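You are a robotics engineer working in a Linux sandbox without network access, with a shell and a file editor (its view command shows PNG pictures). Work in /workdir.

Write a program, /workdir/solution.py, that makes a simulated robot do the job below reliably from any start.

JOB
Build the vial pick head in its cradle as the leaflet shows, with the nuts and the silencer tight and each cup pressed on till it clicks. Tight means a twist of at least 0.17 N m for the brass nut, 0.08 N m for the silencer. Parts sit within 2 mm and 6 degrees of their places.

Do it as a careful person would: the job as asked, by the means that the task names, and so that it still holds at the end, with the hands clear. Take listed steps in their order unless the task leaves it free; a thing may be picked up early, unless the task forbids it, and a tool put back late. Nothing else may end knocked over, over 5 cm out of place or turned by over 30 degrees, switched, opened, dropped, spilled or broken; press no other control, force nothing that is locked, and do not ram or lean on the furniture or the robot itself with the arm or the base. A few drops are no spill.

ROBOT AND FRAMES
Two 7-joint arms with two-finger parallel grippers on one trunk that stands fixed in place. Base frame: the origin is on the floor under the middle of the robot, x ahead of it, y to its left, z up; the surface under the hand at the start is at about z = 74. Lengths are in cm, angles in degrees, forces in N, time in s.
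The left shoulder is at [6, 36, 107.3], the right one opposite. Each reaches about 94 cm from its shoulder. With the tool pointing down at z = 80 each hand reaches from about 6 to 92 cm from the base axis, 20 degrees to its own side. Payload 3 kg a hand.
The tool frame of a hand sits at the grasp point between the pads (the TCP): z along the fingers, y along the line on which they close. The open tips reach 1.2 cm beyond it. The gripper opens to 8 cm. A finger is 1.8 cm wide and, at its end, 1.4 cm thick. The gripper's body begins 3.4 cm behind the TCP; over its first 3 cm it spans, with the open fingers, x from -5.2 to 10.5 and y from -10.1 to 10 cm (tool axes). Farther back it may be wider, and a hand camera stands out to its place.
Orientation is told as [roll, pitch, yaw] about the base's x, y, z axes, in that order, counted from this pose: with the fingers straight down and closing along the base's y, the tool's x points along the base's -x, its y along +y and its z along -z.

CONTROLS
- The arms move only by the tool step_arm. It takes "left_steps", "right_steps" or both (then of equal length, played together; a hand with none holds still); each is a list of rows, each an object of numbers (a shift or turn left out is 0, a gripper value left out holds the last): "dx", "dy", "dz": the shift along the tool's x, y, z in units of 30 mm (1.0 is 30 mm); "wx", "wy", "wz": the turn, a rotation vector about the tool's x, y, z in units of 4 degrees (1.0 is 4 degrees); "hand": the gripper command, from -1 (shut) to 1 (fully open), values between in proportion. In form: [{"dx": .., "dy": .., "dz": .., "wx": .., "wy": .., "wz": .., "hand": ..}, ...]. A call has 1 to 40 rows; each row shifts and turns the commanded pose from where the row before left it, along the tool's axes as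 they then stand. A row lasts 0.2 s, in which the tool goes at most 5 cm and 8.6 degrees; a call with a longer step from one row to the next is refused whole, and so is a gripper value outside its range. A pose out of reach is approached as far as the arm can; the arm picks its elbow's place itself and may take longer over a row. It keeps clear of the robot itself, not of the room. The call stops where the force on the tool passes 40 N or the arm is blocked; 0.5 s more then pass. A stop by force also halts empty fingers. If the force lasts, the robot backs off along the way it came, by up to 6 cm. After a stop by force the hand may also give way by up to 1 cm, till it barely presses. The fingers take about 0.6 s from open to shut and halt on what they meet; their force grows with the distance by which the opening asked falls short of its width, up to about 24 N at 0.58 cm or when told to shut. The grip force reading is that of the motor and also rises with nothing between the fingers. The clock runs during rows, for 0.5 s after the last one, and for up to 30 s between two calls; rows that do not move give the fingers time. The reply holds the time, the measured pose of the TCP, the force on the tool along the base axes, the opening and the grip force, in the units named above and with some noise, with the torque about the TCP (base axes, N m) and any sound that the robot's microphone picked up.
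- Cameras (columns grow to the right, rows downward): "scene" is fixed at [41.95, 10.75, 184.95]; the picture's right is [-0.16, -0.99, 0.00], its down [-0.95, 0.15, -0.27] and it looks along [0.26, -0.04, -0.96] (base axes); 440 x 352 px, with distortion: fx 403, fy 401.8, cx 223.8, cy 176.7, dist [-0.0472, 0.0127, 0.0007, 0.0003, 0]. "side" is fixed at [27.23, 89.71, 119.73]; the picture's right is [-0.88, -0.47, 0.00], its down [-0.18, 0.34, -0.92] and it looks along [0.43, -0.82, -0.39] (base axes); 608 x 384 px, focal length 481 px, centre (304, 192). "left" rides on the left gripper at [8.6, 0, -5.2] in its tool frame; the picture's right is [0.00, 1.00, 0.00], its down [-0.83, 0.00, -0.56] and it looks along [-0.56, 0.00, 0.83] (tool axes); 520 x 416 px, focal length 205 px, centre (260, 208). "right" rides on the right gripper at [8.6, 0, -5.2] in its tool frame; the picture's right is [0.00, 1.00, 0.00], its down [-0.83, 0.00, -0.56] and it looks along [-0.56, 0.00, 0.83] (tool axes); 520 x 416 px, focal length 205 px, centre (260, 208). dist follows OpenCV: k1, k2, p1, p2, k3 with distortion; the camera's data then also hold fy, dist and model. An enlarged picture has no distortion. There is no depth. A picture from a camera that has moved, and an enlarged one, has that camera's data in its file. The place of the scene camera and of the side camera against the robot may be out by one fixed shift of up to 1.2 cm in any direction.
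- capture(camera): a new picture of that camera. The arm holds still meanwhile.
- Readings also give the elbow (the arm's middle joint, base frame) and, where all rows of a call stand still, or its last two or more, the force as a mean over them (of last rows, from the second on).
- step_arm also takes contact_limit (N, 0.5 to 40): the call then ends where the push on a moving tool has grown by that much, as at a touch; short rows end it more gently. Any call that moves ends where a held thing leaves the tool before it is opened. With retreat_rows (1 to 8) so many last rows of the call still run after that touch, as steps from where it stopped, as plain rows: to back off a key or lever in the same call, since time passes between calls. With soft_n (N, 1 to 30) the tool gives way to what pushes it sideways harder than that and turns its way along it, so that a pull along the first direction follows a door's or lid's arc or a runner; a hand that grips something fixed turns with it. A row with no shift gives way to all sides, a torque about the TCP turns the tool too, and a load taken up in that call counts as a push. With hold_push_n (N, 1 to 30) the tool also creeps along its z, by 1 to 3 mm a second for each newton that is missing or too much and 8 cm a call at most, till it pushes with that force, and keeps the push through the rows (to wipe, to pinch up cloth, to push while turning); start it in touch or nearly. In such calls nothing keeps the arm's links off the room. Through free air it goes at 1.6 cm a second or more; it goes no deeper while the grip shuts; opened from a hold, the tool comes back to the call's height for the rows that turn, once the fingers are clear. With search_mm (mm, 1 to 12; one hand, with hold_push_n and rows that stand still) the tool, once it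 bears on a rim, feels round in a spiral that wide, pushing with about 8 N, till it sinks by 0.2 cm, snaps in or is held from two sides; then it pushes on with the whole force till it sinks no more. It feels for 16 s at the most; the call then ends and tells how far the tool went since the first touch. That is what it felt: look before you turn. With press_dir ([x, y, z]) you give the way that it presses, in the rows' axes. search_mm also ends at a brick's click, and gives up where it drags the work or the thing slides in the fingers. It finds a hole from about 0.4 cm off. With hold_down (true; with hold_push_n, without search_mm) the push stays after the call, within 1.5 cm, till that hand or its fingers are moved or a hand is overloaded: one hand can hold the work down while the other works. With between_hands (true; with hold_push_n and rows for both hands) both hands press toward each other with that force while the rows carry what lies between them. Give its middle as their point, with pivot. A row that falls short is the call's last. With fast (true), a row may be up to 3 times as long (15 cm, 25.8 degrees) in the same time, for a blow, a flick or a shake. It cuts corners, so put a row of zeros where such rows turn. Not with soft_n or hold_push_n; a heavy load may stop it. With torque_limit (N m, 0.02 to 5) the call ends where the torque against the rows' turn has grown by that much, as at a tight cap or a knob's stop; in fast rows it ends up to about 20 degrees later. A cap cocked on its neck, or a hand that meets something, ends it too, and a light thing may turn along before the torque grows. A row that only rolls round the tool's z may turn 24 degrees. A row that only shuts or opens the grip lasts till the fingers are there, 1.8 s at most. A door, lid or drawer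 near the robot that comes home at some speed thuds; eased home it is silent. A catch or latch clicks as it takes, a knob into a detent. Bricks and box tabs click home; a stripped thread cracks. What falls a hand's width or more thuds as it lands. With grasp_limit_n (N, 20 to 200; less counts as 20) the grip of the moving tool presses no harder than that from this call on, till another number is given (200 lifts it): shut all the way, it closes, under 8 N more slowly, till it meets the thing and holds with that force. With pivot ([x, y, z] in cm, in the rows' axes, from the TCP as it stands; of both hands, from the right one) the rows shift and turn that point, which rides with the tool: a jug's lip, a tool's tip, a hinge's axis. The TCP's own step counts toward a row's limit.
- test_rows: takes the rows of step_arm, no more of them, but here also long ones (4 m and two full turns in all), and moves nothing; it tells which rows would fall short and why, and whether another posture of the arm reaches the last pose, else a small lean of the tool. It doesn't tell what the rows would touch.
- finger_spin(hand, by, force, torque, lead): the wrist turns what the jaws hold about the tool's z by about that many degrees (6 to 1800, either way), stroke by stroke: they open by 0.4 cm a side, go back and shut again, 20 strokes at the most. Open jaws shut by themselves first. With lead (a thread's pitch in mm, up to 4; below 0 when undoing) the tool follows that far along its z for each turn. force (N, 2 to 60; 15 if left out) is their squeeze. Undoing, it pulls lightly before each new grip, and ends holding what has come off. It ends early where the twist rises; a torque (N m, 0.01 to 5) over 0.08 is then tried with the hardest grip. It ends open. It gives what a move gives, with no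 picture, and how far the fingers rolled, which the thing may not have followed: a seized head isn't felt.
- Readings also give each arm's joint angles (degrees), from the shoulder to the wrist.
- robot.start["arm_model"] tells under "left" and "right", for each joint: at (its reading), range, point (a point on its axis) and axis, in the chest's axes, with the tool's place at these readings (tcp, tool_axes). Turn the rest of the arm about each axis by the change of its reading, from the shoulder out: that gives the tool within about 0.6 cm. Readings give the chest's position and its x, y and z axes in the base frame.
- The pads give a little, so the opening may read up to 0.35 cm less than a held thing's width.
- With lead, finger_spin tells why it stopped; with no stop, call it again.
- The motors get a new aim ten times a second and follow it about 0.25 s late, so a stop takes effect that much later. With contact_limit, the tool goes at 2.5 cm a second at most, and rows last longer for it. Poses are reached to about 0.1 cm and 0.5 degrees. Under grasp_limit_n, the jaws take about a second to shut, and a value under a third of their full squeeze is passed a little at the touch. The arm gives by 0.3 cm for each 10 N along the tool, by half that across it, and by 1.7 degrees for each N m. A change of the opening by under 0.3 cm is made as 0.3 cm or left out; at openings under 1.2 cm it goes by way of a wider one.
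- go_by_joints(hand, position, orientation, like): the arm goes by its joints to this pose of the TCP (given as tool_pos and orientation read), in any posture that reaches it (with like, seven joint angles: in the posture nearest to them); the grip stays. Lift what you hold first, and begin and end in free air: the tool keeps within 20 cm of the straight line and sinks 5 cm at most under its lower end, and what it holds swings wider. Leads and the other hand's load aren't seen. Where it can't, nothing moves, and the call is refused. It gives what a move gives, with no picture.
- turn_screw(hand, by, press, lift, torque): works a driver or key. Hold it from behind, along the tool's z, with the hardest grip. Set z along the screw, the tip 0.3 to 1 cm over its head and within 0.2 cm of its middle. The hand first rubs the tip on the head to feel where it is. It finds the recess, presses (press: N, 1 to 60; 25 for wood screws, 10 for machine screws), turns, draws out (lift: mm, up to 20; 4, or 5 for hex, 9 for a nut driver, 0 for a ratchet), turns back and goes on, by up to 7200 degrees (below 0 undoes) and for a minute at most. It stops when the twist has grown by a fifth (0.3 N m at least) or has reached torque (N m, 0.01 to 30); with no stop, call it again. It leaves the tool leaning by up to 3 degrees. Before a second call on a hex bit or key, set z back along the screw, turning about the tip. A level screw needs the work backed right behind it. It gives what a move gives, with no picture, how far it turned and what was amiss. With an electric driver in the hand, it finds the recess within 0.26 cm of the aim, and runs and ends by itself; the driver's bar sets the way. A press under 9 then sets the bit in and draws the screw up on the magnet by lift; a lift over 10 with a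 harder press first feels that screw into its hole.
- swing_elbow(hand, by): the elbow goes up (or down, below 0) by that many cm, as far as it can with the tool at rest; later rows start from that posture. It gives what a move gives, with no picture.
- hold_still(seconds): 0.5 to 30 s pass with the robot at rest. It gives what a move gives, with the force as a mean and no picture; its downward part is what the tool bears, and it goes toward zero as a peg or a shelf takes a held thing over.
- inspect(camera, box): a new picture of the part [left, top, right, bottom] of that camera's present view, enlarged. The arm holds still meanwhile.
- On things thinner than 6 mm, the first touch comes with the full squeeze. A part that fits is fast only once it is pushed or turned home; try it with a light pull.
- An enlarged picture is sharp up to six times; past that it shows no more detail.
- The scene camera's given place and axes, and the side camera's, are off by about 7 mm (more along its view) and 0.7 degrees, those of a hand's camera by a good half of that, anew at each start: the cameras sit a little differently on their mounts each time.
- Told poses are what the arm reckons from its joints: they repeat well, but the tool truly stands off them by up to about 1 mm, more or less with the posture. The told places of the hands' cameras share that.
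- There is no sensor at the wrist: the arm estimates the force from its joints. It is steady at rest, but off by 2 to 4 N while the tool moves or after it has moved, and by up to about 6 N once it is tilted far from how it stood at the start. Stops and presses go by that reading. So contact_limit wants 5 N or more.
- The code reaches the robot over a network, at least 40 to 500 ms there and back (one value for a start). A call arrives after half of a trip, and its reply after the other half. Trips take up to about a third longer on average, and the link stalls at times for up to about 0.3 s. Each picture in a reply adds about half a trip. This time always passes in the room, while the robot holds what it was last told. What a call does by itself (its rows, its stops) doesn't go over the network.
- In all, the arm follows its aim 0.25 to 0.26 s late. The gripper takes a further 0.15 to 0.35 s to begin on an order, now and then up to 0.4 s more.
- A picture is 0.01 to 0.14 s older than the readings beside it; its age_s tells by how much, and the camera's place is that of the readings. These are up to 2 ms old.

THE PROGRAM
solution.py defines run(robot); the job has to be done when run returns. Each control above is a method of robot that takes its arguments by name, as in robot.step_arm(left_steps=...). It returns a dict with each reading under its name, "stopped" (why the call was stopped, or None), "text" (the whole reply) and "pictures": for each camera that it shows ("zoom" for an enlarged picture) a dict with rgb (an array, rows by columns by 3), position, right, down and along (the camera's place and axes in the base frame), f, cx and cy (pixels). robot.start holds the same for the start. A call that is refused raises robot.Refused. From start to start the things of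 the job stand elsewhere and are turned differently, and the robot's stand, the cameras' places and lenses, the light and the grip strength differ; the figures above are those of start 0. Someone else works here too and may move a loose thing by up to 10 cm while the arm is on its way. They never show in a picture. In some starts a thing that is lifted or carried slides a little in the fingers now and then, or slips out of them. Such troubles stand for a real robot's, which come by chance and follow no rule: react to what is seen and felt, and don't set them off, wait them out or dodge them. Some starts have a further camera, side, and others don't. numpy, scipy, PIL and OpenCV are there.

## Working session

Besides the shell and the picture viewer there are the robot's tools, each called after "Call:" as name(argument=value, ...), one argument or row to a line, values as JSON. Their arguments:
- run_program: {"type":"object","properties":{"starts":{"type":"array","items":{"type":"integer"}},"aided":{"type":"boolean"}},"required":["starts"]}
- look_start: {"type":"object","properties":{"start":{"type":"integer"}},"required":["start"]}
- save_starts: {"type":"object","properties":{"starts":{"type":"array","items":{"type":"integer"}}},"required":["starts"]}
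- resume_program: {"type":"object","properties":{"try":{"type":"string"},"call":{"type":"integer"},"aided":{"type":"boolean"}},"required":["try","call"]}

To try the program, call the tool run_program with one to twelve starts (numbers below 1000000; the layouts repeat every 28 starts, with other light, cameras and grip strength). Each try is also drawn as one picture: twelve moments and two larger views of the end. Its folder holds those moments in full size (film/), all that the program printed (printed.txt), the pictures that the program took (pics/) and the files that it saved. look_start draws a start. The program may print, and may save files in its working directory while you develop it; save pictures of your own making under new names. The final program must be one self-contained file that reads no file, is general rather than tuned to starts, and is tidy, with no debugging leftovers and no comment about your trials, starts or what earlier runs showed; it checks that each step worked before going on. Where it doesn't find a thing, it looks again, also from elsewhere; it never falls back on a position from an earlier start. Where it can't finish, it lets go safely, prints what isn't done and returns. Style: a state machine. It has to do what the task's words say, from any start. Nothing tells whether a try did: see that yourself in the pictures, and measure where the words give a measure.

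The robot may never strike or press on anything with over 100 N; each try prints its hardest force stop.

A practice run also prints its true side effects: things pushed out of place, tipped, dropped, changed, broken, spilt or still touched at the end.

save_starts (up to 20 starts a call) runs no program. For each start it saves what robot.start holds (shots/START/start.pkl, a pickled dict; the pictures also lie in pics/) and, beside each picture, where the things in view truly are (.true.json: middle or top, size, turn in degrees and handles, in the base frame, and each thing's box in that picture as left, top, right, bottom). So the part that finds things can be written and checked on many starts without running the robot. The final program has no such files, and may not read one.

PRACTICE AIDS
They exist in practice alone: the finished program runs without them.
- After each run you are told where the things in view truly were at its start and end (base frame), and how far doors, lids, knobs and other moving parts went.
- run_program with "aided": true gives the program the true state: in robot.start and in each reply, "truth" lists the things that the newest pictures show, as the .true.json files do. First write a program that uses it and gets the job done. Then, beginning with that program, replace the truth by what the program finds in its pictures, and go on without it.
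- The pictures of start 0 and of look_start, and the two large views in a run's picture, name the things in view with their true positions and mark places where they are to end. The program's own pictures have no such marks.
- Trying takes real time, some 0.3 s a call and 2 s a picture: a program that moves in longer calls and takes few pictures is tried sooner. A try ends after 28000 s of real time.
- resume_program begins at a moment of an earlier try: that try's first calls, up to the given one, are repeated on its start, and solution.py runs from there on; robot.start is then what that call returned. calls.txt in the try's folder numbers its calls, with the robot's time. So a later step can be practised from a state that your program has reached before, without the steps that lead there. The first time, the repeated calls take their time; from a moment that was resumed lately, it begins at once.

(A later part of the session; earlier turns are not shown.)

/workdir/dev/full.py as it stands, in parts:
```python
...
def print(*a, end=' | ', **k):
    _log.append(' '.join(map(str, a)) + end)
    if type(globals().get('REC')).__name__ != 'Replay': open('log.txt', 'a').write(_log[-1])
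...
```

View /workdir/dev/m.png

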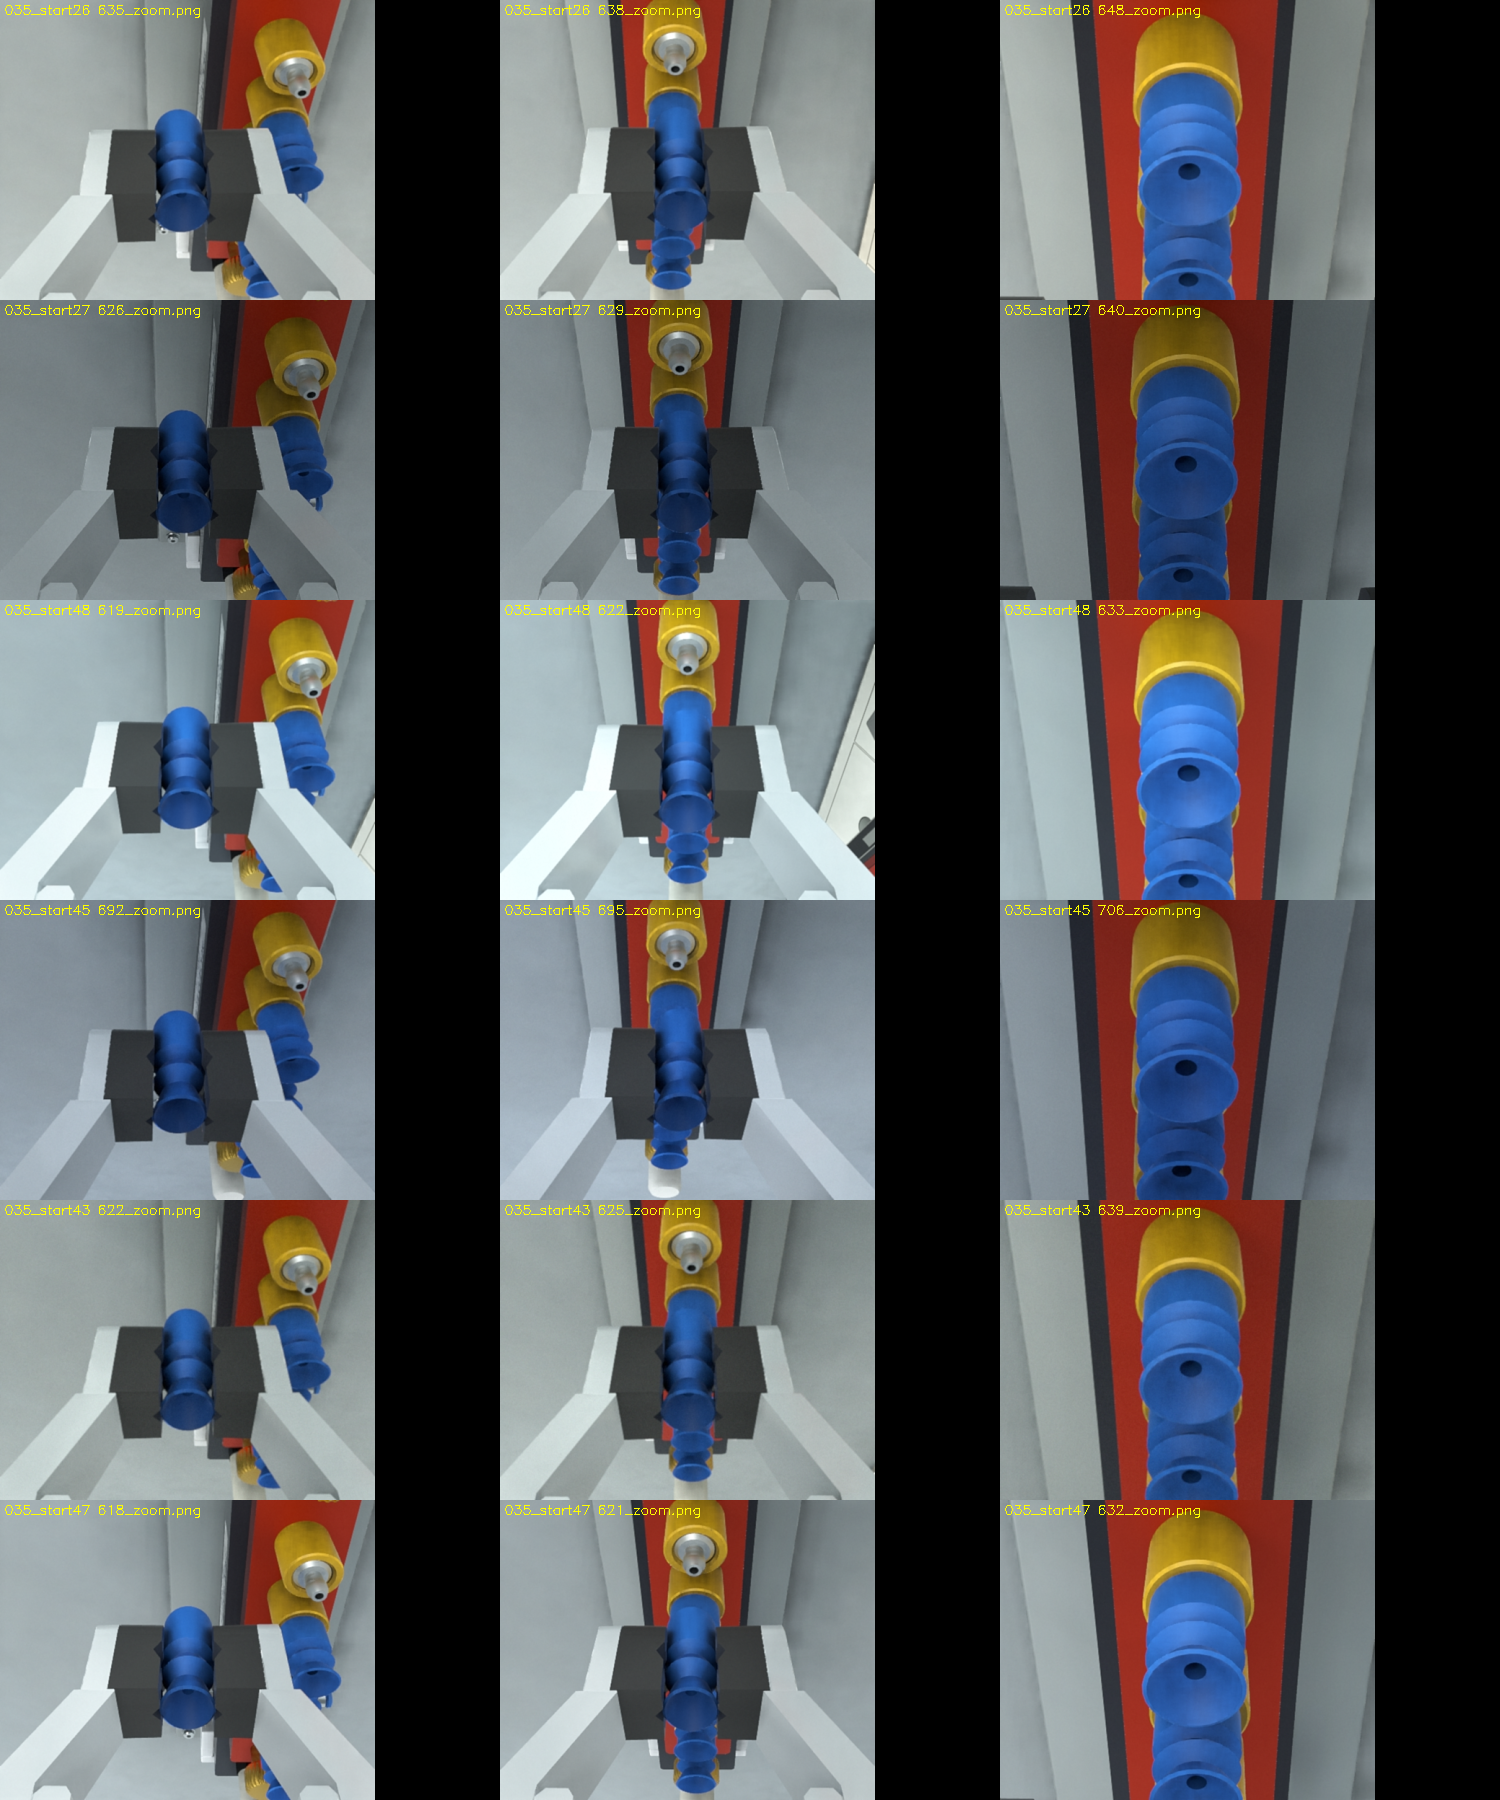

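Call:
run_program(
  starts=[58,60,63,50,69,44],
)

```text
start 58: the program ran to its end; ended at 1890 s after 750 calls; force stops 0; side effects: none; picture: runs/036_start58/film.png
truly, at the start (base frame, cm): red keeper plate middle [91.9, 39.1, 74.5], turned -75.0 degrees; cup stem middle [61.4, 47.8, 77.1], turned -86.0 degrees; yellow spacer middle [65.7, 0.4, 74.9], turned -107.0 degrees; cup stem middle [61.6, 44.0, 77.1], turned -86.0 degrees; yellow spacer middle [74.8, -20.4, 74.9], turned -71.0 degrees; cup stem middle [61.9, 40.2, 77.1], turned -86.0 degrees; yellow spacer middle [64.7, -12.6, 74.9], turned -87.0 degrees; cup stem middle [62.2, 36.4, 77.1], turned -86.0 degrees; yellow spacer middle [63.8, -26.9, 74.9], turned -77.0 degrees; cup stem middle [62.4, 32.6, 77.1], turned -86.0 degrees; yellow spacer middle [60.4, -35.0, 74.9], turned -67.0 degrees; silencer middle [61.1, 51.6, 77.1], turned -86.0 degrees; suction cup middle [59.7, -6.0, 75.0], turned -76.0 degrees; suction cup middle [59.7, -17.7, 75.0], turned -60.0 degrees; suction cup middle [65.8, -22.2, 75.0], turned -75.0 degrees; suction cup middle [73.5, -25.4, 75.0], turned -108.0 degrees
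truly, at the end (base frame, cm): red keeper plate middle [77.1, 11.9, 79.5], turned -90.0 degrees; cup stem middle [77.0, 14.4, 79.9], turned -159.0 degrees; yellow spacer middle [77.0, 6.9, 80.9], turned -168.0 degrees; cup stem middle [77.0, 11.9, 79.9], turned -124.0 degrees; yellow spacer middle [77.1, 16.9, 80.9], turned -101.0 degrees; cup stem middle [77.0, 9.4, 79.9], turned -124.0 degrees; yellow spacer middle [77.1, 9.4, 80.9], turned -117.0 degrees; cup stem middle [77.0, 6.9, 79.9], turned -126.0 degrees; yellow spacer middle [77.1, 14.4, 80.9], turned -107.0 degrees; cup stem middle [77.1, 16.9, 79.9], turned -104.0 degrees; yellow spacer middle [77.0, 11.9, 80.9], turned -97.0 degrees; silencer middle [77.0, -1.5, 80.0], turned -36.0 degrees; suction cup middle [77.0, 6.9, 82.8], turned -102.0 degrees; suction cup middle [77.0, 9.4, 82.8], turned -98.0 degrees; suction cup middle [77.1, 16.9, 82.8], turned -101.0 degrees; suction cup middle [77.0, 11.9, 82.8], turned -141.0 degrees
insert: the left arm was stopped: stopped in row 16 (left hand): the held thing left the tool; the commanded pose is now the measured one
fitted: stem at +5.0 cm
fitted: stem at +2.5 cm
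fitted: stem at +0.0 cm
insert: the left arm was stopped: stopped in row 18 (left hand): the held thing left the tool; the commanded pose is now the measured one
relay: the stem did not come down on the bench
fitted: stem at -2.5 cm
fitted: stem at -5.0 cm
fitted: keeper plate at +0.0 cm
fitted: nut at +9.0 cm
fitted: nut at -9.0 cm
fitted: silencer at +13.4 cm
fitted: spacer at +5.0 cm
fitted: spacer at +2.5 cm
fitted: spacer at +0.0 cm
fitted: spacer at -2.5 cm
fitted: spacer at -5.0 cm
fitted: cup at +5.0 cm
fitted: cup at +2.5 cm
fitted: cup at +0.0 cm
fitted: cup at -2.5 cm
fitted: cup at -5.0 cm
19 of 19 parts are fitted.

start 60: the program ran to its end; ended at 1513 s after 632 calls; force stops 0; side effects: none; picture: runs/036_start60/film.png
truly, at the start (base frame, cm): red keeper plate middle [93.8, 32.6, 74.5], turned -121.0 degrees; cup stem middle [61.8, 36.0, 77.1], turned -79.0 degrees; yellow spacer middle [74.3, -12.8, 74.9], turned -74.0 degrees; cup stem middle [62.5, 32.3, 77.1], turned -79.0 degrees; yellow spacer middle [62.0, -7.9, 74.9], turned -118.0 degrees; cup stem middle [63.2, 28.5, 77.1], turned -79.0 degrees; yellow spacer middle [63.6, -12.6, 74.9], turned -118.0 degrees; cup stem middle [64.0, 24.8, 77.1], turned -79.0 degrees; yellow spacer middle [75.3, -25.4, 74.9], turned -100.0 degrees; cup stem middle [64.7, 21.1, 77.1], turned -79.0 degrees; yellow spacer middle [64.5, -34.1, 74.9], turned -83.0 degrees; silencer middle [61.0, 39.7, 77.1], turned -79.0 degrees; suction cup middle [63.3, -1.2, 75.0], turned -88.0 degrees; suction cup middle [68.6, -8.9, 75.0], turned -62.0 degrees; suction cup middle [81.3, -23.0, 75.0], turned -78.0 degrees; suction cup middle [64.9, -17.1, 75.0], turned -89.0 degrees
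truly, at the end (base frame, cm): red keeper plate middle [77.1, 11.9, 79.5], turned -90.0 degrees; cup stem middle [77.1, 16.9, 79.9], turned -121.0 degrees; yellow spacer middle [77.1, 11.9, 80.9], turned -104.0 degrees; cup stem middle [77.0, 14.4, 79.9], turned -127.0 degrees; yellow spacer middle [77.0, 6.9, 80.9], turned -148.0 degrees; cup stem middle [77.0, 11.9, 79.9], turned -128.0 degrees; yellow spacer middle [77.0, 9.4, 80.9], turned -144.0 degrees; cup stem middle [77.0, 9.4, 79.9], turned -128.0 degrees; yellow spacer middle [77.1, 16.9, 80.9], turned -130.0 degrees; cup stem middle [77.0, 6.9, 79.9], turned -130.0 degrees; yellow spacer middle [77.1, 14.4, 80.9], turned -115.0 degrees; silencer middle [77.0, -1.5, 80.0], turned -73.0 degrees; suction cup middle [77.0, 6.9, 82.8], turned -124.0 degrees; suction cup middle [77.0, 9.4, 82.8], turned -76.0 degrees; suction cup middle [77.0, 14.4, 82.8], turned -100.0 degrees; suction cup middle [77.0, 11.9, 82.8], turned -122.0 degrees
fitted: stem at +5.0 cm
fitted: stem at +2.5 cm
fitted: stem at +0.0 cm
fitted: stem at -2.5 cm
fitted: stem at -5.0 cm
fitted: keeper plate at +0.0 cm
insert: the left arm was stopped: stopped in row 16 (left hand): the held thing left the tool; the commanded pose is now the measured one
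fitted: nut at +9.0 cm
fitted: nut at -9.0 cm
relay: the left arm was stopped: stopped in row 5 (left hand): the held thing left the tool; the commanded pose is now the measured one
fitted: silencer at +13.4 cm
fitted: spacer at +5.0 cm
insert: the left arm was stopped: stopped in row 6 (left hand): the held thing left the tool; the commanded pose is now the measured one
fitted: spacer at +2.5 cm
fitted: spacer at +0.0 cm
fitted: spacer at -2.5 cm
fitted: spacer at -5.0 cm
fitted: cup at +5.0 cm
fitted: cup at +2.5 cm
fitted: cup at +0.0 cm
fitted: cup at -2.5 cm
fitted: cup at -5.0 cm
19 of 19 parts are fitted.

start 63: the program ran to its end; ended at 1457 s after 573 calls; force stops 0; side effects: none; picture: runs/036_start63/film.png
truly, at the start (base frame, cm): red keeper plate middle [88.5, 35.2, 74.5], turned -94.0 degrees; cup stem middle [61.9, 40.2, 77.1], turned -90.0 degrees; yellow spacer middle [57.4, -1.5, 74.9], turned -122.0 degrees; cup stem middle [61.9, 36.4, 77.1], turned -90.0 degrees; yellow spacer middle [75.7, -14.6, 74.9], turned -113.0 degrees; cup stem middle [61.9, 32.6, 77.1], turned -90.0 degrees; yellow spacer middle [63.3, -21.3, 74.9], turned -94.0 degrees; cup stem middle [62.0, 28.8, 77.1], turned -90.0 degrees; yellow spacer middle [58.9, -19.7, 74.9], turned -80.0 degrees; cup stem middle [62.0, 25.0, 77.1], turned -90.0 degrees; yellow spacer middle [57.8, -24.1, 74.9], turned -66.0 degrees; silencer middle [61.9, 44.0, 77.1], turned -90.0 degrees; suction cup middle [62.0, -13.2, 75.0], turned -64.0 degrees; suction cup middle [65.7, -12.0, 75.0], turned -105.0 degrees; suction cup middle [69.9, -13.3, 75.0], turned -67.0 degrees; suction cup middle [74.5, -24.3, 75.0], turned -69.0 degrees
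truly, at the end (base frame, cm): red keeper plate middle [77.1, 11.9, 79.5], turned -90.0 degrees; cup stem middle [77.1, 16.9, 79.9], turned -120.0 degrees; yellow spacer middle [77.1, 6.9, 80.9], turned -152.0 degrees; cup stem middle [77.1, 14.4, 79.9], turned -126.0 degrees; yellow spacer middle [77.1, 14.4, 80.9], turned -144.0 degrees; cup stem middle [77.1, 11.9, 79.9], turned -127.0 degrees; yellow spacer middle [77.1, 16.9, 80.9], turned -124.0 degrees; cup stem middle [77.1, 9.4, 79.9], turned -127.0 degrees; yellow spacer middle [77.1, 9.4, 80.9], turned -110.0 degrees; cup stem middle [77.1, 6.9, 79.9], turned -129.0 degrees; yellow spacer middle [77.1, 11.9, 80.9], turned -95.0 degrees; silencer middle [77.0, -1.5, 80.0], turned -41.0 degrees; suction cup middle [77.1, 9.4, 82.8], turned -96.0 degrees; suction cup middle [77.1, 6.9, 82.8], turned -175.0 degrees; suction cup middle [77.1, 14.4, 82.8], turned -97.0 degrees; suction cup middle [77.1, 11.9, 82.8], turned -99.0 degrees
gather: a nut is not where it was seen
fitted: stem at +5.0 cm
fitted: stem at +2.5 cm
fitted: stem at +0.0 cm
fitted: stem at -2.5 cm
fitted: stem at -5.0 cm
fitted: keeper plate at +0.0 cm
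fitted: nut at +9.0 cm
fitted: nut at -9.0 cm
fitted: silencer at +13.4 cm
fitted: spacer at +5.0 cm
fitted: spacer at +2.5 cm
fitted: spacer at +0.0 cm
fitted: spacer at -2.5 cm
fitted: spacer at -5.0 cm
fitted: cup at +5.0 cm
fitted: cup at +2.5 cm
fitted: cup at +0.0 cm
fitted: cup at -2.5 cm
fitted: cup at -5.0 cm
19 of 19 parts are fitted.

start 50: the program ran to its end; ended at 1561 s after 602 calls; force stops 0; side effects: none; picture: runs/036_start50/film.png
truly, at the start (base frame, cm): red keeper plate middle [88.6, 32.9, 74.5], turned -67.0 degrees; cup stem middle [68.2, 40.7, 77.1], turned -97.0 degrees; yellow spacer middle [69.5, -5.7, 74.9], turned -59.0 degrees; cup stem middle [67.8, 36.9, 77.1], turned -97.0 degrees; yellow spacer middle [64.1, -7.2, 74.9], turned -72.0 degrees; cup stem middle [67.3, 33.2, 77.1], turned -97.0 degrees; yellow spacer middle [57.3, -20.7, 74.9], turned -65.0 degrees; cup stem middle [66.8, 29.4, 77.1], turned -97.0 degrees; yellow spacer middle [65.5, -27.6, 74.9], turned -77.0 degrees; cup stem middle [66.4, 25.6, 77.1], turned -97.0 degrees; yellow spacer middle [59.4, -25.8, 74.9], turned -85.0 degrees; silencer middle [68.7, 44.5, 77.1], turned -97.0 degrees; suction cup middle [68.9, -12.6, 75.0], turned -86.0 degrees; suction cup middle [80.7, -16.0, 75.0], turned -129.0 degrees; suction cup middle [75.0, -26.4, 75.0], turned -105.0 degrees; suction cup middle [64.4, -19.7, 75.0], turned -107.0 degrees
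truly, at the end (base frame, cm): red keeper plate middle [77.0, 11.9, 79.5], turned -90.0 degrees; cup stem middle [77.0, 16.9, 79.9], turned -125.0 degrees; yellow spacer middle [77.0, 6.9, 80.9], turned -139.0 degrees; cup stem middle [77.0, 14.4, 79.9], turned -124.0 degrees; yellow spacer middle [77.0, 9.4, 80.9], turned -102.0 degrees; cup stem middle [77.0, 11.9, 79.9], turned -126.0 degrees; yellow spacer middle [77.0, 11.9, 80.9], turned -95.0 degrees; cup stem middle [77.0, 9.4, 79.9], turned -126.0 degrees; yellow spacer middle [77.0, 16.9, 80.9], turned -107.0 degrees; cup stem middle [77.0, 6.9, 79.9], turned -125.0 degrees; yellow spacer middle [77.0, 14.4, 80.9], turned -114.0 degrees; silencer middle [77.0, -1.4, 80.0], turned -47.0 degrees; suction cup middle [77.0, 6.9, 82.8], turned -120.0 degrees; suction cup middle [77.0, 16.9, 82.8], turned -168.0 degrees; suction cup middle [77.0, 9.4, 82.8], turned -141.0 degrees; suction cup middle [77.0, 14.4, 82.8], turned -129.0 degrees
fitted: stem at +5.0 cm
fitted: stem at +2.5 cm
fitted: stem at +0.0 cm
fitted: stem at -2.5 cm
fitted: stem at -5.0 cm
fitted: keeper plate at +0.0 cm
fitted: nut at +9.0 cm
fitted: nut at -9.0 cm
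fitted: silencer at +13.4 cm
fitted: spacer at +5.0 cm
fitted: spacer at +2.5 cm
fitted: spacer at +0.0 cm
fitted: spacer at -2.5 cm
fitted: spacer at -5.0 cm
fitted: cup at +5.0 cm
fitted: cup at +2.5 cm
fitted: cup at +0.0 cm
fitted: cup at -2.5 cm
fitted: cup at -5.0 cm
19 of 19 parts are fitted.

start 69: the program ran to its end; ended at 1489 s after 564 calls; force stops 0; side effects: none; picture: runs/036_start69/film.png
truly, at the start (base frame, cm): red keeper plate middle [77.5, 43.4, 74.5], turned -53.0 degrees; cup stem middle [64.7, 47.8, 77.1], turned -94.0 degrees; yellow spacer middle [68.1, -7.0, 74.9], turned -105.0 degrees; cup stem middle [64.4, 44.0, 77.1], turned -94.0 degrees; yellow spacer middle [59.9, -13.1, 74.9], turned -98.0 degrees; cup stem middle [64.2, 40.2, 77.1], turned -94.0 degrees; yellow spacer middle [73.1, -16.7, 74.9], turned -60.0 degrees; cup stem middle [63.9, 36.4, 77.1], turned -94.0 degrees; yellow spacer middle [76.5, -30.6, 74.9], turned -66.0 degrees; cup stem middle [63.7, 32.6, 77.1], turned -94.0 degrees; yellow spacer middle [57.6, -21.5, 74.9], turned -101.0 degrees; silencer middle [64.9, 51.6, 77.1], turned -94.0 degrees; suction cup middle [67.6, -1.5, 75.0], turned -105.0 degrees; suction cup middle [57.3, -4.5, 75.0], turned -92.0 degrees; suction cup middle [64.4, -22.3, 75.0], turned -120.0 degrees; suction cup middle [78.0, -17.3, 75.0], turned -122.0 degrees
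truly, at the end (base frame, cm): red keeper plate middle [77.0, 11.9, 79.5], turned -90.0 degrees; cup stem middle [77.0, 16.9, 79.9], turned -123.0 degrees; yellow spacer middle [77.0, 6.9, 80.9], turned -86.0 degrees; cup stem middle [77.0, 14.4, 79.9], turned -133.0 degrees; yellow spacer middle [77.0, 9.4, 80.9], turned -128.0 degrees; cup stem middle [77.0, 11.9, 79.9], turned -133.0 degrees; yellow spacer middle [77.1, 14.4, 80.9], turned -90.0 degrees; cup stem middle [77.0, 9.4, 79.9], turned -133.0 degrees; yellow spacer middle [77.1, 17.0, 80.9], turned -96.0 degrees; cup stem middle [77.0, 6.9, 79.9], turned -133.0 degrees; yellow spacer middle [77.0, 11.9, 80.9], turned -131.0 degrees; silencer middle [77.0, -1.4, 80.0], turned -44.0 degrees; suction cup middle [77.0, 6.9, 82.8], turned -169.0 degrees; suction cup middle [77.0, 9.4, 82.8], turned -124.0 degrees; suction cup middle [77.0, 14.4, 82.8], turned -168.0 degrees; suction cup middle [77.0, 11.9, 82.8], turned -145.0 degrees
fitted: stem at +5.0 cm
fitted: stem at +2.5 cm
fitted: stem at +0.0 cm
fitted: stem at -2.5 cm
fitted: stem at -5.0 cm
fitted: keeper plate at +0.0 cm
fitted: nut at +9.0 cm
fitted: nut at -9.0 cm
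fitted: silencer at +13.4 cm
fitted: spacer at +5.0 cm
fitted: spacer at +2.5 cm
fitted: spacer at +0.0 cm
fitted: spacer at -2.5 cm
fitted: spacer at -5.0 cm
fitted: cup at +5.0 cm
fitted: cup at +2.5 cm
fitted: cup at +0.0 cm
fetch: a cup is not where it was seen
fitted: cup at -2.5 cm
fitted: cup at -5.0 cm
19 of 19 parts are fitted.

start 44: the program ran to its end; ended at 1483 s after 598 calls; force stops 1, the hardest at 40 N; side effects: none; picture: runs/036_start44/film.png
truly, at the start (base frame, cm): red keeper plate middle [87.3, 37.4, 74.5], turned -109.0 degrees; cup stem middle [69.7, 50.8, 77.1], turned -100.0 degrees; yellow spacer middle [60.2, -2.1, 74.9], turned -92.0 degrees; cup stem middle [69.1, 47.0, 77.1], turned -100.0 degrees; yellow spacer middle [58.6, -18.1, 74.9], turned -64.0 degrees; cup stem middle [68.4, 43.3, 77.1], turned -100.0 degrees; yellow spacer middle [72.6, -15.3, 74.9], turned -57.0 degrees; cup stem middle [67.8, 39.5, 77.1], turned -100.0 degrees; yellow spacer middle [59.6, -24.9, 74.9], turned -83.0 degrees; cup stem middle [67.1, 35.8, 77.1], turned -100.0 degrees; yellow spacer middle [74.4, -28.9, 74.9], turned -109.0 degrees; silencer middle [70.3, 54.5, 77.1], turned -100.0 degrees; suction cup middle [82.1, -13.4, 75.0], turned -122.0 degrees; suction cup middle [61.6, -13.7, 75.0], turned -95.0 degrees; suction cup middle [81.6, -24.1, 75.0], turned -51.0 degrees; suction cup middle [64.2, -29.5, 75.0], turned -91.0 degrees
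truly, at the end (base frame, cm): red keeper plate middle [77.0, 12.0, 79.5], turned -90.0 degrees; cup stem middle [77.0, 16.9, 79.9], turned -121.0 degrees; yellow spacer middle [77.0, 6.9, 80.9], turned -122.0 degrees; cup stem middle [77.0, 14.4, 79.9], turned -129.0 degrees; yellow spacer middle [77.0, 9.5, 80.9], turned -95.0 degrees; cup stem middle [77.0, 11.9, 79.9], turned -129.0 degrees; yellow spacer middle [77.1, 14.5, 80.9], turned -86.0 degrees; cup stem middle [77.0, 9.4, 79.9], turned -128.0 degrees; yellow spacer middle [77.0, 12.0, 80.9], turned -112.0 degrees; cup stem middle [77.0, 6.9, 79.9], turned -128.0 degrees; yellow spacer middle [77.1, 17.0, 80.9], turned -139.0 degrees; silencer middle [77.0, -1.5, 80.0], turned -51.0 degrees; suction cup middle [77.0, 16.9, 82.8], turned -154.0 degrees; suction cup middle [77.0, 6.9, 82.8], turned -124.0 degrees; suction cup middle [77.0, 9.4, 82.8], turned -79.0 degrees; suction cup middle [77.0, 14.4, 82.8], turned -123.0 degrees
fitted: stem at +5.0 cm
fitted: stem at +2.5 cm
fitted: stem at +0.0 cm
fitted: stem at -2.5 cm
fitted: stem at -5.0 cm
fitted: keeper plate at +0.0 cm
fitted: nut at +9.0 cm
fitted: nut at -9.0 cm
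fitted: silencer at +13.4 cm
fitted: spacer at +5.0 cm
fitted: spacer at +2.5 cm
fitted: spacer at +0.0 cm
fitted: spacer at -2.5 cm
fitted: spacer at -5.0 cm
fitted: cup at +5.0 cm
fitted: cup at +2.5 cm
fitted: cup at +0.0 cm
fitted: cup at -2.5 cm
fitted: cup at -5.0 cm
19 of 19 parts are fitted.
```

```bash
cd /workdir; cat > dev/endfilm.py <<'E'
import sys,glob,cv2,numpy as np
ims=[]
for r in sys.argv[1:]:
    f=sorted(glob.glob(f'/workdir/runs/{r}/film/*.png'))[-1]
    im=cv2.imread(f)
    hsv=cv2.cvtColor(im,cv2.COLOR_BGR2HSV)
    m=(((hsv[...,0]<6)|(hsv[...,0]>174))&(hsv[...,1]>150)&(hsv[...,2]>50)).astype(np.uint8)
    m=cv2.dilate(m,np.ones((5,5),np.uint8))
    n,l,st,c=cv2.connectedComponentsWithStats(m)
    k=1+np.argmax(st[1:,4]); x,y=c[k]
    R=int(im.shape[1]*0.13)
    p=cv2.copyMakeBorder(im,R,R,R,R,0)[int(y):int(y)+2*R,int(x):int(x)+2*R]
    p=cv2.resize(p,(400,400),interpolation=cv2.INTER_CUBIC)
    cv2.putText(p,r,(4,14),0,0.5,(0,255,255),1); ims.append(p)
print(im.shape)
cv2.imwrite('/workdir/dev/m.png',np.vstack([np.hstack(ims[i:i+4]) for i in range(0,len(ims),4)]))
E
python dev/endfilm.py 035_start26 035_start27 035_start48 035_start45 035_start43 035_start47 036_start58 036_start60 036_start63 036_start50 036_start69 036_start44; grep -v -E "^[0-9]+ [0-9.]+ s [a-z_]+$" runs/036_start44/calls.txt | head -20; cmp solution.py runs/036_start44/solution.py && echo same
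```

```text
(400, 640, 3)
same
```

View /workdir/dev/m.png

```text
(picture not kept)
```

```bash
cd /workdir; sed -n 1,420p dev/src/60_job.py
```

```text
# ---------------------------------------------------------------- the job

class State(Enum):
    CALIBRATE = auto()
    SURVEY = auto()
    GATHER = auto()
    RELAY = auto()
    FETCH = auto()
    INSERT = auto()
    FASTEN = auto()
    CONFIRM = auto()
    RECOVER = auto()
    FINISH = auto()
    DONE = auto()


# The places in the order of the leaflet.
PLACES = [*(Place(STEM, station, 0.0, -1.4) for station in STEM_HOLES),
          Place(PLATE, 0.0, STEM_TOP, PLATE_TOP - PLATE_SIZE[2]),
          *(Place(NUT, station, STUD_TOP, PLATE_TOP) for station in STUDS),
          Place(SILENCER, PORT, 0.0, -0.75),
          *(Place(SPACER, station, STEM_TOP, PLATE_TOP) for station in STEM_HOLES),
          *(Place(CUP, station, STEM_TOP, BARB_FOOT) for station in STEM_HOLES)]
THREADS = {NUT: (1.0, 0.25), SILENCER: (0.907, 0.13)}  # pitch in mm, twist to tighten to
LOOKOUTS = ((-3, -27), (-1, 24), (-12, 0), (8, -18), (-10, -38), (8, 10), (-10, 34), (8, 30))  # from the manifold
# Where along it the plate may be held, and how much room it needs when it is drawn; the best way first.
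PLATE_HOLDS = (((0.0,), 2.2), ((0.0, 1.2, -1.2, 2.4, -2.4), 1.6), ((3.5, -3.5), 1.4))
MOST_TROUBLES, MOST_STEPS = 12, 120  # without a further part being fitted
LONGEST_TIME = 3300


class Job(Cell):
    """The states of the job. Each does a piece of it, checks it and returns the next state."""

    def __init__(self, robot):
        super().__init__(robot)
        self.seated = None  # the part that has been left at the present place, till it is confirmed
        self.fastened = False
        self.troubles = self.steps = 0
        self.remarks = []

    @property
    def open_places(self):
        return [place for place in PLACES if place not in self.filled]

    @property
    def place(self):
        return self.open_places[0]

    @property
    def fitter(self):
        return self.fitter_of(self.place.shape)

    @property
    def holder(self):
        return next((hand for hand in (self.left, self.right) if hand.held), None)

    @property
    def out_of_time(self):
        return self.left.readings['time_s'] > LONGEST_TIME

    def missing(self):
        """The shapes of which fewer are known than are still to be fitted."""
        return set(Counter(place.shape for place in self.open_places) - Counter(part.shape for part in self.loose))

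    def step(self, state):
        """Runs a state and returns the next one."""
        self.steps += 1
        if self.troubles > MOST_TROUBLES or self.steps > MOST_STEPS or self.out_of_time:
            state = State.FINISH
        try:
            return getattr(self, state.name.lower())()
        except FAILURES as trouble:
            print(f'{state.name.lower()}: {trouble}')
            self.troubles += 1
            self.failed_aims.append(self.aim)
            return State.RECOVER

    # ---- getting ready

    def calibrate(self):
        left, right = self.left, self.right
        if left.manifold is None:
            for x, y in ((66, 12), (70, 25), (66, -2), (58, 12), (66, 40), (60, -15)):
                self.travel(left, np.array([x, y, BENCH_GUESS + 23]), tool_axes(0))
                rough = spot_manifold(left)
                if rough:
                    break
            else:
                raise Trouble('the manifold was not found')
            calibrate_camera(left, rough)
            self.bench = left.manifold.top[2] - MANIFOLD_HEIGHT
            self.survey_from(left.manifold.point(-24))
        self.travel(right, right.within_reach(left.manifold.point(PORT, up=20)), tool_axes(25))
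        calibrate_camera(right, left.manifold)
        return State.SURVEY

    def survey_from(self, place):
        hand = self.right if place[1] < 0 else self.left
        view = self.overlook(hand, place)
        if not len(self.leaflet):
            self.leaflet = spot_leaflet(view, self.bench, self.left.manifold.top)
        if PLATE in self.missing() and (plate := spot_plate(view, self.bench + PLATE_SIZE[2])):
            self.loose.append(plate)
        if self.missing() & {STEM, SILENCER} and (rack := spot_rack(view, self.bench)):
            self.read_rack(hand, rack)
        self.take_stock(hand, view, place, 35)
        if self.rack and (shapes := self.missing() & {STEM, SILENCER}):
            self.seek(hand, view, shapes, place)

    def search(self):
        """Looks where something has changed, and then from more and more places till every part is found."""
        while self.doubtful:
            self.survey_from(self.doubtful.pop())
        for x, y in LOOKOUTS:
            if self.missing() and not self.out_of_time:
                self.survey_from(self.left.manifold.top + (x, y, 0))

    def survey(self):
        self.search()
        if all(part.shape is not self.place.shape for part in self.loose):
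            self.troubles += MOST_TROUBLES // 2
            raise Trouble(f'no {self.place.shape.name} was found')
        return State.GATHER

    def gather(self):
        """Brings the nuts within easy reach of the left hand while nothing on the manifold is in the way."""
        far = [part for part in self.loose if part.shape is NUT and not self.plan_grasp(self.left, part, False)]
        return self.bring(far) if far else State.FETCH

    def bring(self, parts):
        """Takes one of these parts to set it down in a better way; else draws one out, or clears the room for that."""
        grasp = self.easiest_grasp(parts)
        if grasp is None:
            part = parts[0]
            self.loose.remove(part)
            touch, stroke = self.plan_nudge(part)
            grasp = None if touch else self.plan_clearing(part)
            if grasp is None:
                self.drag(part, touch, stroke)
                return State.SURVEY
        self.pick(grasp)
        return State.RELAY

    def relay(self):
        self.put_down(self.holder)
        return State.SURVEY

    # ---- the leaflet's steps

    def fetch(self):
        """Takes the next part with the hand that is to fit it, if that hand can."""
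        shape = self.place.shape
        parts = sorted((part for part in self.loose if part.shape is shape),
                       key=lambda part: level_gap(part.foot, self.left.manifold.top))
        if not parts:
            return State.SURVEY
        if shape is PLATE:
            return self.fetch_plate(parts[0])
        for part in parts:
            if grasp := self.plan_grasp(self.fitter, part, may_lean=False):
                self.pick(grasp)
                return State.INSERT
        return self.bring(parts)

    def fetch_plate(self, plate):
        """Takes the plate, or first draws it within reach."""
        for stations, radius in PLATE_HOLDS:
            if grasp := self.plan_plate_grasp(plate, stations):
                self.pick_plate(grasp)
                return State.INSERT
            touch, shift = self.plan_plate_drag(plate, stations, radius)
            if touch:
                break
        self.loose.remove(plate)
        self.drag(plate, touch, shift)
        return State.SURVEY

    def work_axes(self, hand):
        """The tool's axes at the manifold: the fingers close across it."""
        return tool_axes(heading(hand.manifold.along * hand.side))

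    def upright_pose(self, hand, foot, axes):
        """The pose of the tool, next to these axes, in which the held part stands upright on that point."""
        lean = swing(axes @ hand.held.axis, UP)
        if np.linalg.norm(lean) > 1.0:
            axes = turn(lean) @ axes
        return foot - axes @ hand.held.foot, axes

    def offer(self, hand, place):
        """Brings the held part right over its place."""
        mouth = hand.manifold.point(place.station, up=place.mouth)
        # A held cup does not stand out from the fitted ones, so it is measured beside their row.
        aside = 4.0 * unit(at_height(hand.shoulder - mouth, 0)) * (place.shape is CUP)
        self.travel(hand, *self.upright_pose(hand, mouth + aside + SLIDE * UP, self.work_axes(hand)))
        view = hand.look_down_to(mouth + aside - UP * (place.shape is NUT))
        if not self.check_hold(hand, view):
            raise Trouble(f'the {place.shape.name} is not seen in the {hand.name} hand')
        if place.shape is CUP:
            hand.go(self.upright_pose(hand, mouth + SLIDE * UP, self.work_axes(hand)), pace=1.5)
            view = hand.look_down_to(mouth)
        if place.shape is NUT:
            stud, share = fit_part(Part(STUD, mouth - STUD.height * UP, UP), [view], (0.2, 0.2, 0.02), reach=0.25)
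            seen = stud.point(STUD.height) if share > GOOD_FIT else None
        else:
            seen = fit_hole(view, mouth, STEM.bore[0] if place.mouth else HOLE_RADIUS)
        mouth = mouth if seen is None else seen
        hand.align(*self.upright_pose(hand, mouth + 0.3 * UP, hand.axes), hand.held.foot)

    def offer_plate(self, hand, place):
        manifold, axes = hand.manifold, self.work_axes(hand)
        top = manifold.point(0, up=place.mouth + PLATE_SIZE[2])
        self.travel(hand, top + UP - axes @ hand.held.top, axes)
        hand.settle()
        view = hand.look(hand.carried.skin(PLATE_SIZE * (0.7, 1.2, 1)))
        seen, share = fit_plate(hand.carried, view, (0.3, 0.3, 0.25), (1.0, 3.0))
        if share < 0.5:
            raise Trouble('the keeper plate is not seen in the left hand')
        hand.held = seen.seen_from(hand.axes, hand.pos)
        axes = turn(swing(seen.along, manifold.along)) @ hand.axes
        hand.align(top + 0.2 * UP - axes @ hand.held.top, axes, hand.held.top)

    def short_of_home(self, hand, place):
        return hand.carried.foot[2] - hand.manifold.top[2] - place.home

    def lower(self, hand, place, force):
        """Lowers the held part toward its home till it meets that force; returns by how much it is short."""
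        hand.feel(hand.pos - (self.short_of_home(hand, place) + 0.1 + 0.03 * force) * UP, force=force, pace=0.3)
        return self.short_of_home(hand, place)

    def insert(self):
        """Sets the held part into its hole or over its pin, as far as it goes without force."""
        hand, place = self.fitter, self.place
        (self.offer_plate if place.shape is PLATE else self.offer)(hand, place)
        loose_fit = place.shape in (STEM, PLATE, SPACER)
        allowed = 0.3 if loose_fit else place.mouth - place.home - 0.15
        hand.sounds = ''
        if self.lower(hand, place, 8 if loose_fit else 6) > allowed:
            hand.feel_for_hole()
            if self.lower(hand, place, 6) > allowed:
                raise Trouble(f'the {place.shape.name} does not go in')
        self.seated = replace(hand.carried, pinch=np.zeros(3)) if place.shape.soft else hand.carried
        if place.shape not in THREADS:
            hand.let_go()
        return State.CONFIRM if loose_fit else State.FASTEN

    def fasten(self):
        """Screws the part that sits at the place tight, or presses it home."""
        hand, place = self.fitter, self.place
        if place.shape in THREADS:
            self.screw(hand, place)
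            return State.CONFIRM
        for _ in range(3):
            self.press_top(hand, place)
            self.fastened = 'snap' in hand.sounds or 'click' in hand.sounds
            if self.fastened or place.shape is not CUP:
                break
        return State.CONFIRM

    def screw(self, hand, place):
        shape, (lead, twist) = place.shape, THREADS[place.shape]
        height = place.part(hand.manifold).point(shape.grip_height)[2] + 0.1
        if not hand.held:
            pos = self.seated.point(shape.grip_height)
            self.travel(hand, pos + 3 * UP, self.work_axes(hand), shape.grip_width + LEEWAY)
            if hand.feel(pos):
                raise Trouble(f'the {hand.name} hand met something on its way down to the {shape.name}')
        hand.held, hand.span = None, shape.grip_width
        for _ in range(5):
            reply = hand.call('finger_spin', hand=hand.name, by=1800, force=15, torque=twist, lead=lead)
            if reply['stopped']:
                break
            hand.align(at_height(self.seated.foot, height), tool_axes(yaw_and_lean(hand.axes)[0]), slack=0.15)
        self.fastened = 'twist' in (reply['stopped'] or '')
        if self.fastened:
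            hand.wring(20)
        hand.let_go()
        if not self.fastened:
            raise Trouble(f'the {shape.name} did not come tight')

    def press_top(self, hand, place):
        """Presses on the part's top with the shut fingers."""
        home = place.part(hand.manifold)
        top = home.top if place.shape is PLATE else at_height(self.seated.foot, home.point(place.shape.height)[2])
        if level_gap(hand.pos, top) > 0.5:
            self.travel(hand, top + 4 * UP, self.work_axes(hand))
        hand.grip(0.0)
        hand.go((at_height(top, max(top[2], self.seated.skin()[:, 2].max()) + 1.6), self.work_axes(hand)))
        hand.feel(top, force=32, pace=0.3)
        hand.go((hand.pos + 2.5 * UP, hand.axes), width=4.0)

    def measure(self, hand, place):
        """The part at a place as a picture shows it, and how well it fits."""
        home = place.part(hand.manifold)
        if place.shape is PLATE:
            view = hand.look(home.skin(PLATE_SIZE * (0.7, 1.2, 1)))
            seen, share = fit_plate(home, view, (0.1, 0.1, 0.3), (0.5, 1.0), 0.0)
            share += 0.15  # the stems hide some of its edges
        else:
            view = hand.look_at(home, 0.8)
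            seen, share = fit_part(home, [view], (0.04, 0.04, 0.15))
            if share < 0.85:
                high = fit_part(home, [view], (0.04, 0.04, 0.6), 2.0, 0.9, hand.axes[:, 0])
                seen, share = high if high[1] > share + 0.1 else (seen, share)
        return seen, share

    def confirm(self):
        """Checks in a picture that the part is home. A poor picture counts only if the part is nowhere else."""
        hand, place = self.fitter, self.place
        home, (seen, share) = place.part(hand.manifold), self.measure(hand, place)
        for twist in (0, 60):
            if share < GOOD_FIT:
                axes = turn(UP * twist * hand.side) @ self.work_axes(hand)
                above = at_height(home.foot, hand.manifold.top[2] + 8)
                self.travel(hand, hand.within_reach(above, axes, 0.5), axes, 5.0)
                hand.settle()
                seen, share = max((seen, share), self.measure(hand, place), key=lambda fit: fit[1])
        if share < GOOD_FIT:
            self.doubtful.append(home.foot)
            self.search()
            if share < WEAK_FIT or place.shape not in self.missing():
                self.seated, self.fastened = None, False
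                raise Trouble(f'the {place.shape.name} is not at its place')
        self.seated = seen
        if seen.foot[2] - home.foot[2] > 0.2 or (place.shape in THREADS and not self.fastened):
            self.troubles += 2
            return State.FASTEN
        if place.shape is CUP and not self.fastened:
            self.remarks.append(f'the cup at {place.station:+} cm was not heard to click')
        print(f'fitted: {place.shape.name} at {place.station:+} cm')
        self.filled.append(place)
        self.seated, self.fastened, self.troubles, self.steps, self.failed_aims = None, False, 0, 0, []
        return State.FETCH if self.open_places else State.FINISH

    # ---- when something has gone wrong, and at the end

    def back_off(self, hand):
        """Leaves a part that sits at its place, notes whether the hand has lost its part, and lifts the hand clear."""
        if hand.held and self.seated:
            hand.let_go()
        if hand.held:
            hand.settle()
        if hand.held and not hand.holds(hand.held.shape):
            hand.held = None
            self.doubtful.append(hand.pos)
        if hand.pos[2] < self.bench + 12:
            if not hand.held:
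                hand.grip(min(hand.width + LEEWAY, 8.0))
            hand.go((hand.within_reach(hand.pos + 3 * UP, hand.axes, 0.0), hand.axes), pace=1.0)

    def recover(self):
        """Gets the hands clear and goes on from what they hold; a hold that fails twice is taken anew."""
        for hand in (self.left, self.right):
            self.back_off(hand)
        if self.right.manifold is None:
            return State.CALIBRATE
        if self.seated:
            return State.CONFIRM
        hand = self.holder
        if hand is None:
            return State.SURVEY
        fits = hand is self.fitter and hand.held.shape is self.place.shape
        upright = hand.held.shape is PLATE or hand.held.axis[2] < -0.95
        return State.INSERT if fits and upright and self.troubles % 2 else State.RELAY

    def attempt(self, action, hand):
        try:
            action(hand)
        except FAILURES as trouble:
            self.remarks.append(str(trouble))

    def finish(self):
        """Sets down what is still held, takes the hands clear and tells what is not done."""
        for hand in sorted((self.left, self.right), key=lambda hand: hand.pos[2]):
            for way_to_let_go in (self.put_down, self.put_back):
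                self.attempt(self.back_off, hand)
                if hand.held:
                    self.attempt(way_to_let_go, hand)
            self.attempt(self.park, hand)
        for name, count in Counter(place.shape.name for place in self.open_places).items():
            print(f'not done: {count} x {name}')
        for remark in self.remarks:
            print(f'note: {remark}')
        print(f'{len(self.filled)} of {len(PLACES)} parts are fitted.')
        return State.DONE


def run(robot):
    job, state = Job(robot), State.CALIBRATE
    while state is not State.DONE:
        state = job.step(state)
```

```bash
cd /workdir; grep -n -i -E "truth|debug|open\(|imwrite|pickle|\.save|todo|layout|trial|start [0-9]|earlier|environ|time\.sleep" solution.py; echo ---; grep -n -E "^(import|from) " solution.py; echo ---; grep -n "print(" solution.py; echo ---; grep -n "#" solution.py | cut -c1-170; echo ---; python -m pyflakes solution.py 2>&1 | head; awk 'length>120' solution.py | wc -l; cat runs/036_start44/printed.txt | head -30; head -3 runs/036_start44/calls.txt; grep -n -A22 "def feel(" solution.py; grep -n -A22 "def wring(" solution.py
```

```text
---
8:from collections import Counter
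9:from dataclasses import dataclass, replace
10:from enum import Enum, auto
11:from itertools import islice, product
13:import cv2
14:import numpy as np
15:from scipy import ndimage
16:from scipy.optimize import least_squares, minimize
17:from scipy.spatial.distance import cdist
18:from scipy.spatial.transform import Rotation
---
1747:            print(f'{state.name.lower()}: {trouble}')
2003:        print(f'fitted: {place.shape.name} at {place.station:+} cm')
2054:            print(f'not done: {count} x {name}')
2056:            print(f'note: {remark}')
2057:        print(f'{len(self.filled)} of {len(PLACES)} parts are fitted.')
---
22:# The robot.
31:# The manifold: distances along it from its middle hole toward the port, heights over its top.
40:# The keeper plate, the rack and the leaflet.
50:FAILURES = (Trouble, ValueError, IndexError)  # the last two come from a picture that yields no measurement
53:# ---------------------------------------------------------------- geometry
143:# ---------------------------------------------------------------- parts
183:SEAL_HEIGHT, HEXAGON_HEIGHT = 0.65, 1.0  # the black seal of a stem and the black hexagon of the silencer
297:# ---------------------------------------------------------------- pictures
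788:# ---------------------------------------------------------------- the arms
798:HOVER, LEEWAY = 4.5, 1.2  # how far from a part the hand stops to look, and how much wider than it the jaws open
799:SLIDE = 2.2  # how far a part may slide down in the fingers and still be held
1070:# ---------------------------------------------------------------- the manifold and the cameras
1072:# Views of the manifold: station, height, way back toward the shoulder, turn of the last joint, outward lean.
1150:# ---------------------------------------------------------------- the other things on the bench
1201:# ---------------------------------------------------------------- handling
1285:    # ---- getting about
1317:    # ---- finding loose parts
1376:    # ---- picking up
1492:    # ---- putting down
1571:    # ---- dragging what cannot be taken where it is
1636:    # ---- the keeper plate
1674:# ---------------------------------------------------------------- the job
1690:# The places in the order of the leaflet.
1697:THREADS = {NUT: (1.0, 0.25), SILENCER: (0.907, 0.13)}  # pitch in mm, twist to tighten to
1698:LOOKOUTS = ((-3, -27), (-1, 24), (-12, 0), (8, -18), (-10, -38), (8, 10), (-10, 34), (8, 30))  # from the manifold
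1699:# Where along it the plate may be held, and how much room it needs when it is drawn; the best way first.
1701:MOST_TROUBLES, MOST_STEPS = 12, 120  # without a further part being fitted
1710:        self.seated = None  # the part that has been left at the present place, till it is confirmed
1752:    # ---- getting ready
1822:    # ---- the leaflet's steps
1866:        # A held cup does not stand out from the fitted ones, so it is measured beside their row.
1971:            share += 0.15  # the stems hide some of its edges
2008:    # ---- when something has gone wrong, and at the end
---
python3.13: No module named pyflakes
0
fitted: stem at +5.0 cm
fitted: stem at +2.5 cm
fitted: stem at +0.0 cm
fitted: stem at -2.5 cm
fitted: stem at -5.0 cm
fitted: keeper plate at +0.0 cm
fitted: nut at +9.0 cm
fitted: nut at -9.0 cm
fitted: silencer at +13.4 cm
fitted: spacer at +5.0 cm
fitted: spacer at +2.5 cm
fitted: spacer at +0.0 cm
fitted: spacer at -2.5 cm
fitted: spacer at -5.0 cm
fitted: cup at +5.0 cm
fitted: cup at +2.5 cm
fitted: cup at +0.0 cm
fitted: cup at -2.5 cm
fitted: cup at -5.0 cm
19 of 19 parts are fitted.
1 1.9 s go_by_joints
2 3.5 s step_arm
3 3.6 s capture
983:    def feel(self, *places, force=8.0, pace=0.5):
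984-        """Moves through these places till the tool meets that force; tells whether it did."""
985-        rows = self.rows([(place, self.axes) for place in places], pace)
986-        return bool(self.play(rows, contact_limit=force)['stopped'])
987-
988-    def feel_for_hole(self):
989-        """Presses the held part down and feels round for its way in."""
990-        self.play([{'dz': 0.0}] * 2, hold_push_n=10, search_mm=4, press_dir=(-self.axes[2]).tolist())
991-
992-    def grip(self, width, gently=False):
993-        for _ in range(3):
994-            if not self.play([{'hand': width / 4 - 1}], grasp_limit_n=20 if gently else 200)['stopped']:
995-                break
996-
997-    def wring(self, angle):
998-        """Turns what stands between the open fingers slowly on by that angle, or till they slip on it."""
999-        self.play([{'wz': -angle / 16}] * 4)
1000-        self.grip(0.0)
1001-        self.play([{'wz': angle / 48}] * 12 + [{'wz': 0.0}])
1002-
1003-    def lift(self, height):
1004-        """Lifts what has just been gripped, and checks that it came along."""
1005-        self.play(self.rows([(self.pos + height * UP, self.axes)], 0.8))
997:    def wring(self, angle):
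998-        """Turns what stands between the open fingers slowly on by that angle, or till they slip on it."""
999-        self.play([{'wz': -angle / 16}] * 4)
1000-        self.grip(0.0)
1001-        self.play([{'wz': angle / 48}] * 12 + [{'wz': 0.0}])
1002-
1003-    def lift(self, height):
1004-        """Lifts what has just been gripped, and checks that it came along."""
1005-        self.play(self.rows([(self.pos + height * UP, self.axes)], 0.8))
1006-        if not self.holds(self.held.shape):
1007-            self.settle()
1008-        if not self.holds(self.held.shape):
1009-            raise Trouble(f'the {self.held.shape.name} did not come up with the {self.name} hand')
1010-
1011-    def holds(self, shape):
1012-        squeezed = self.readings[self.name + '_grip_force'] > 1.2
1013-        return squeezed and -0.25 < self.span - self.width < (0.9 if shape.soft else 0.45)
1014-
1015-    def let_go(self):
1016-        self.held = None
1017-        self.grip(self.span + LEEWAY)
1018-        self.go((self.within_reach(self.pos - 3.5 * self.axes[:, 2], self.axes, 0.0), self.axes), pace=1.5)
1019-
```

```bash
cd /workdir; for r in 035_start26 035_start27 035_start48 035_start45 035_start43 035_start47 036_start58 036_start60 036_start63 036_start50 036_start69 036_start44; do echo "$r slips=$(grep -c 'left the tool' runs/$r/printed.txt) notes=$(grep -c -E '^note|^not done' runs/$r/printed.txt) spins=$(grep -c finger_spin runs/$r/calls.txt) $(tail -1 runs/$r/printed.txt) $(cmp -s solution.py runs/$r/solution.py && echo same)"; done
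```

```text
035_start26 slips=2 notes=0 spins=8 19 of 19 parts are fitted. same
035_start27 slips=1 notes=0 spins=8 19 of 19 parts are fitted. same
035_start48 slips=0 notes=0 spins=8 19 of 19 parts are fitted. same
035_start45 slips=2 notes=0 spins=8 19 of 19 parts are fitted. same
035_start43 slips=0 notes=0 spins=8 19 of 19 parts are fitted. same
035_start47 slips=2 notes=0 spins=8 19 of 19 parts are fitted. same
036_start58 slips=2 notes=0 spins=8 19 of 19 parts are fitted. same
036_start60 slips=3 notes=0 spins=8 19 of 19 parts are fitted. same
036_start63 slips=0 notes=0 spins=8 19 of 19 parts are fitted. same
036_start50 slips=0 notes=0 spins=8 19 of 19 parts are fitted. same
036_start69 slips=0 notes=0 spins=10 19 of 19 parts are fitted. same
036_start44 slips=0 notes=0 spins=8 19 of 19 parts are fitted. same
```

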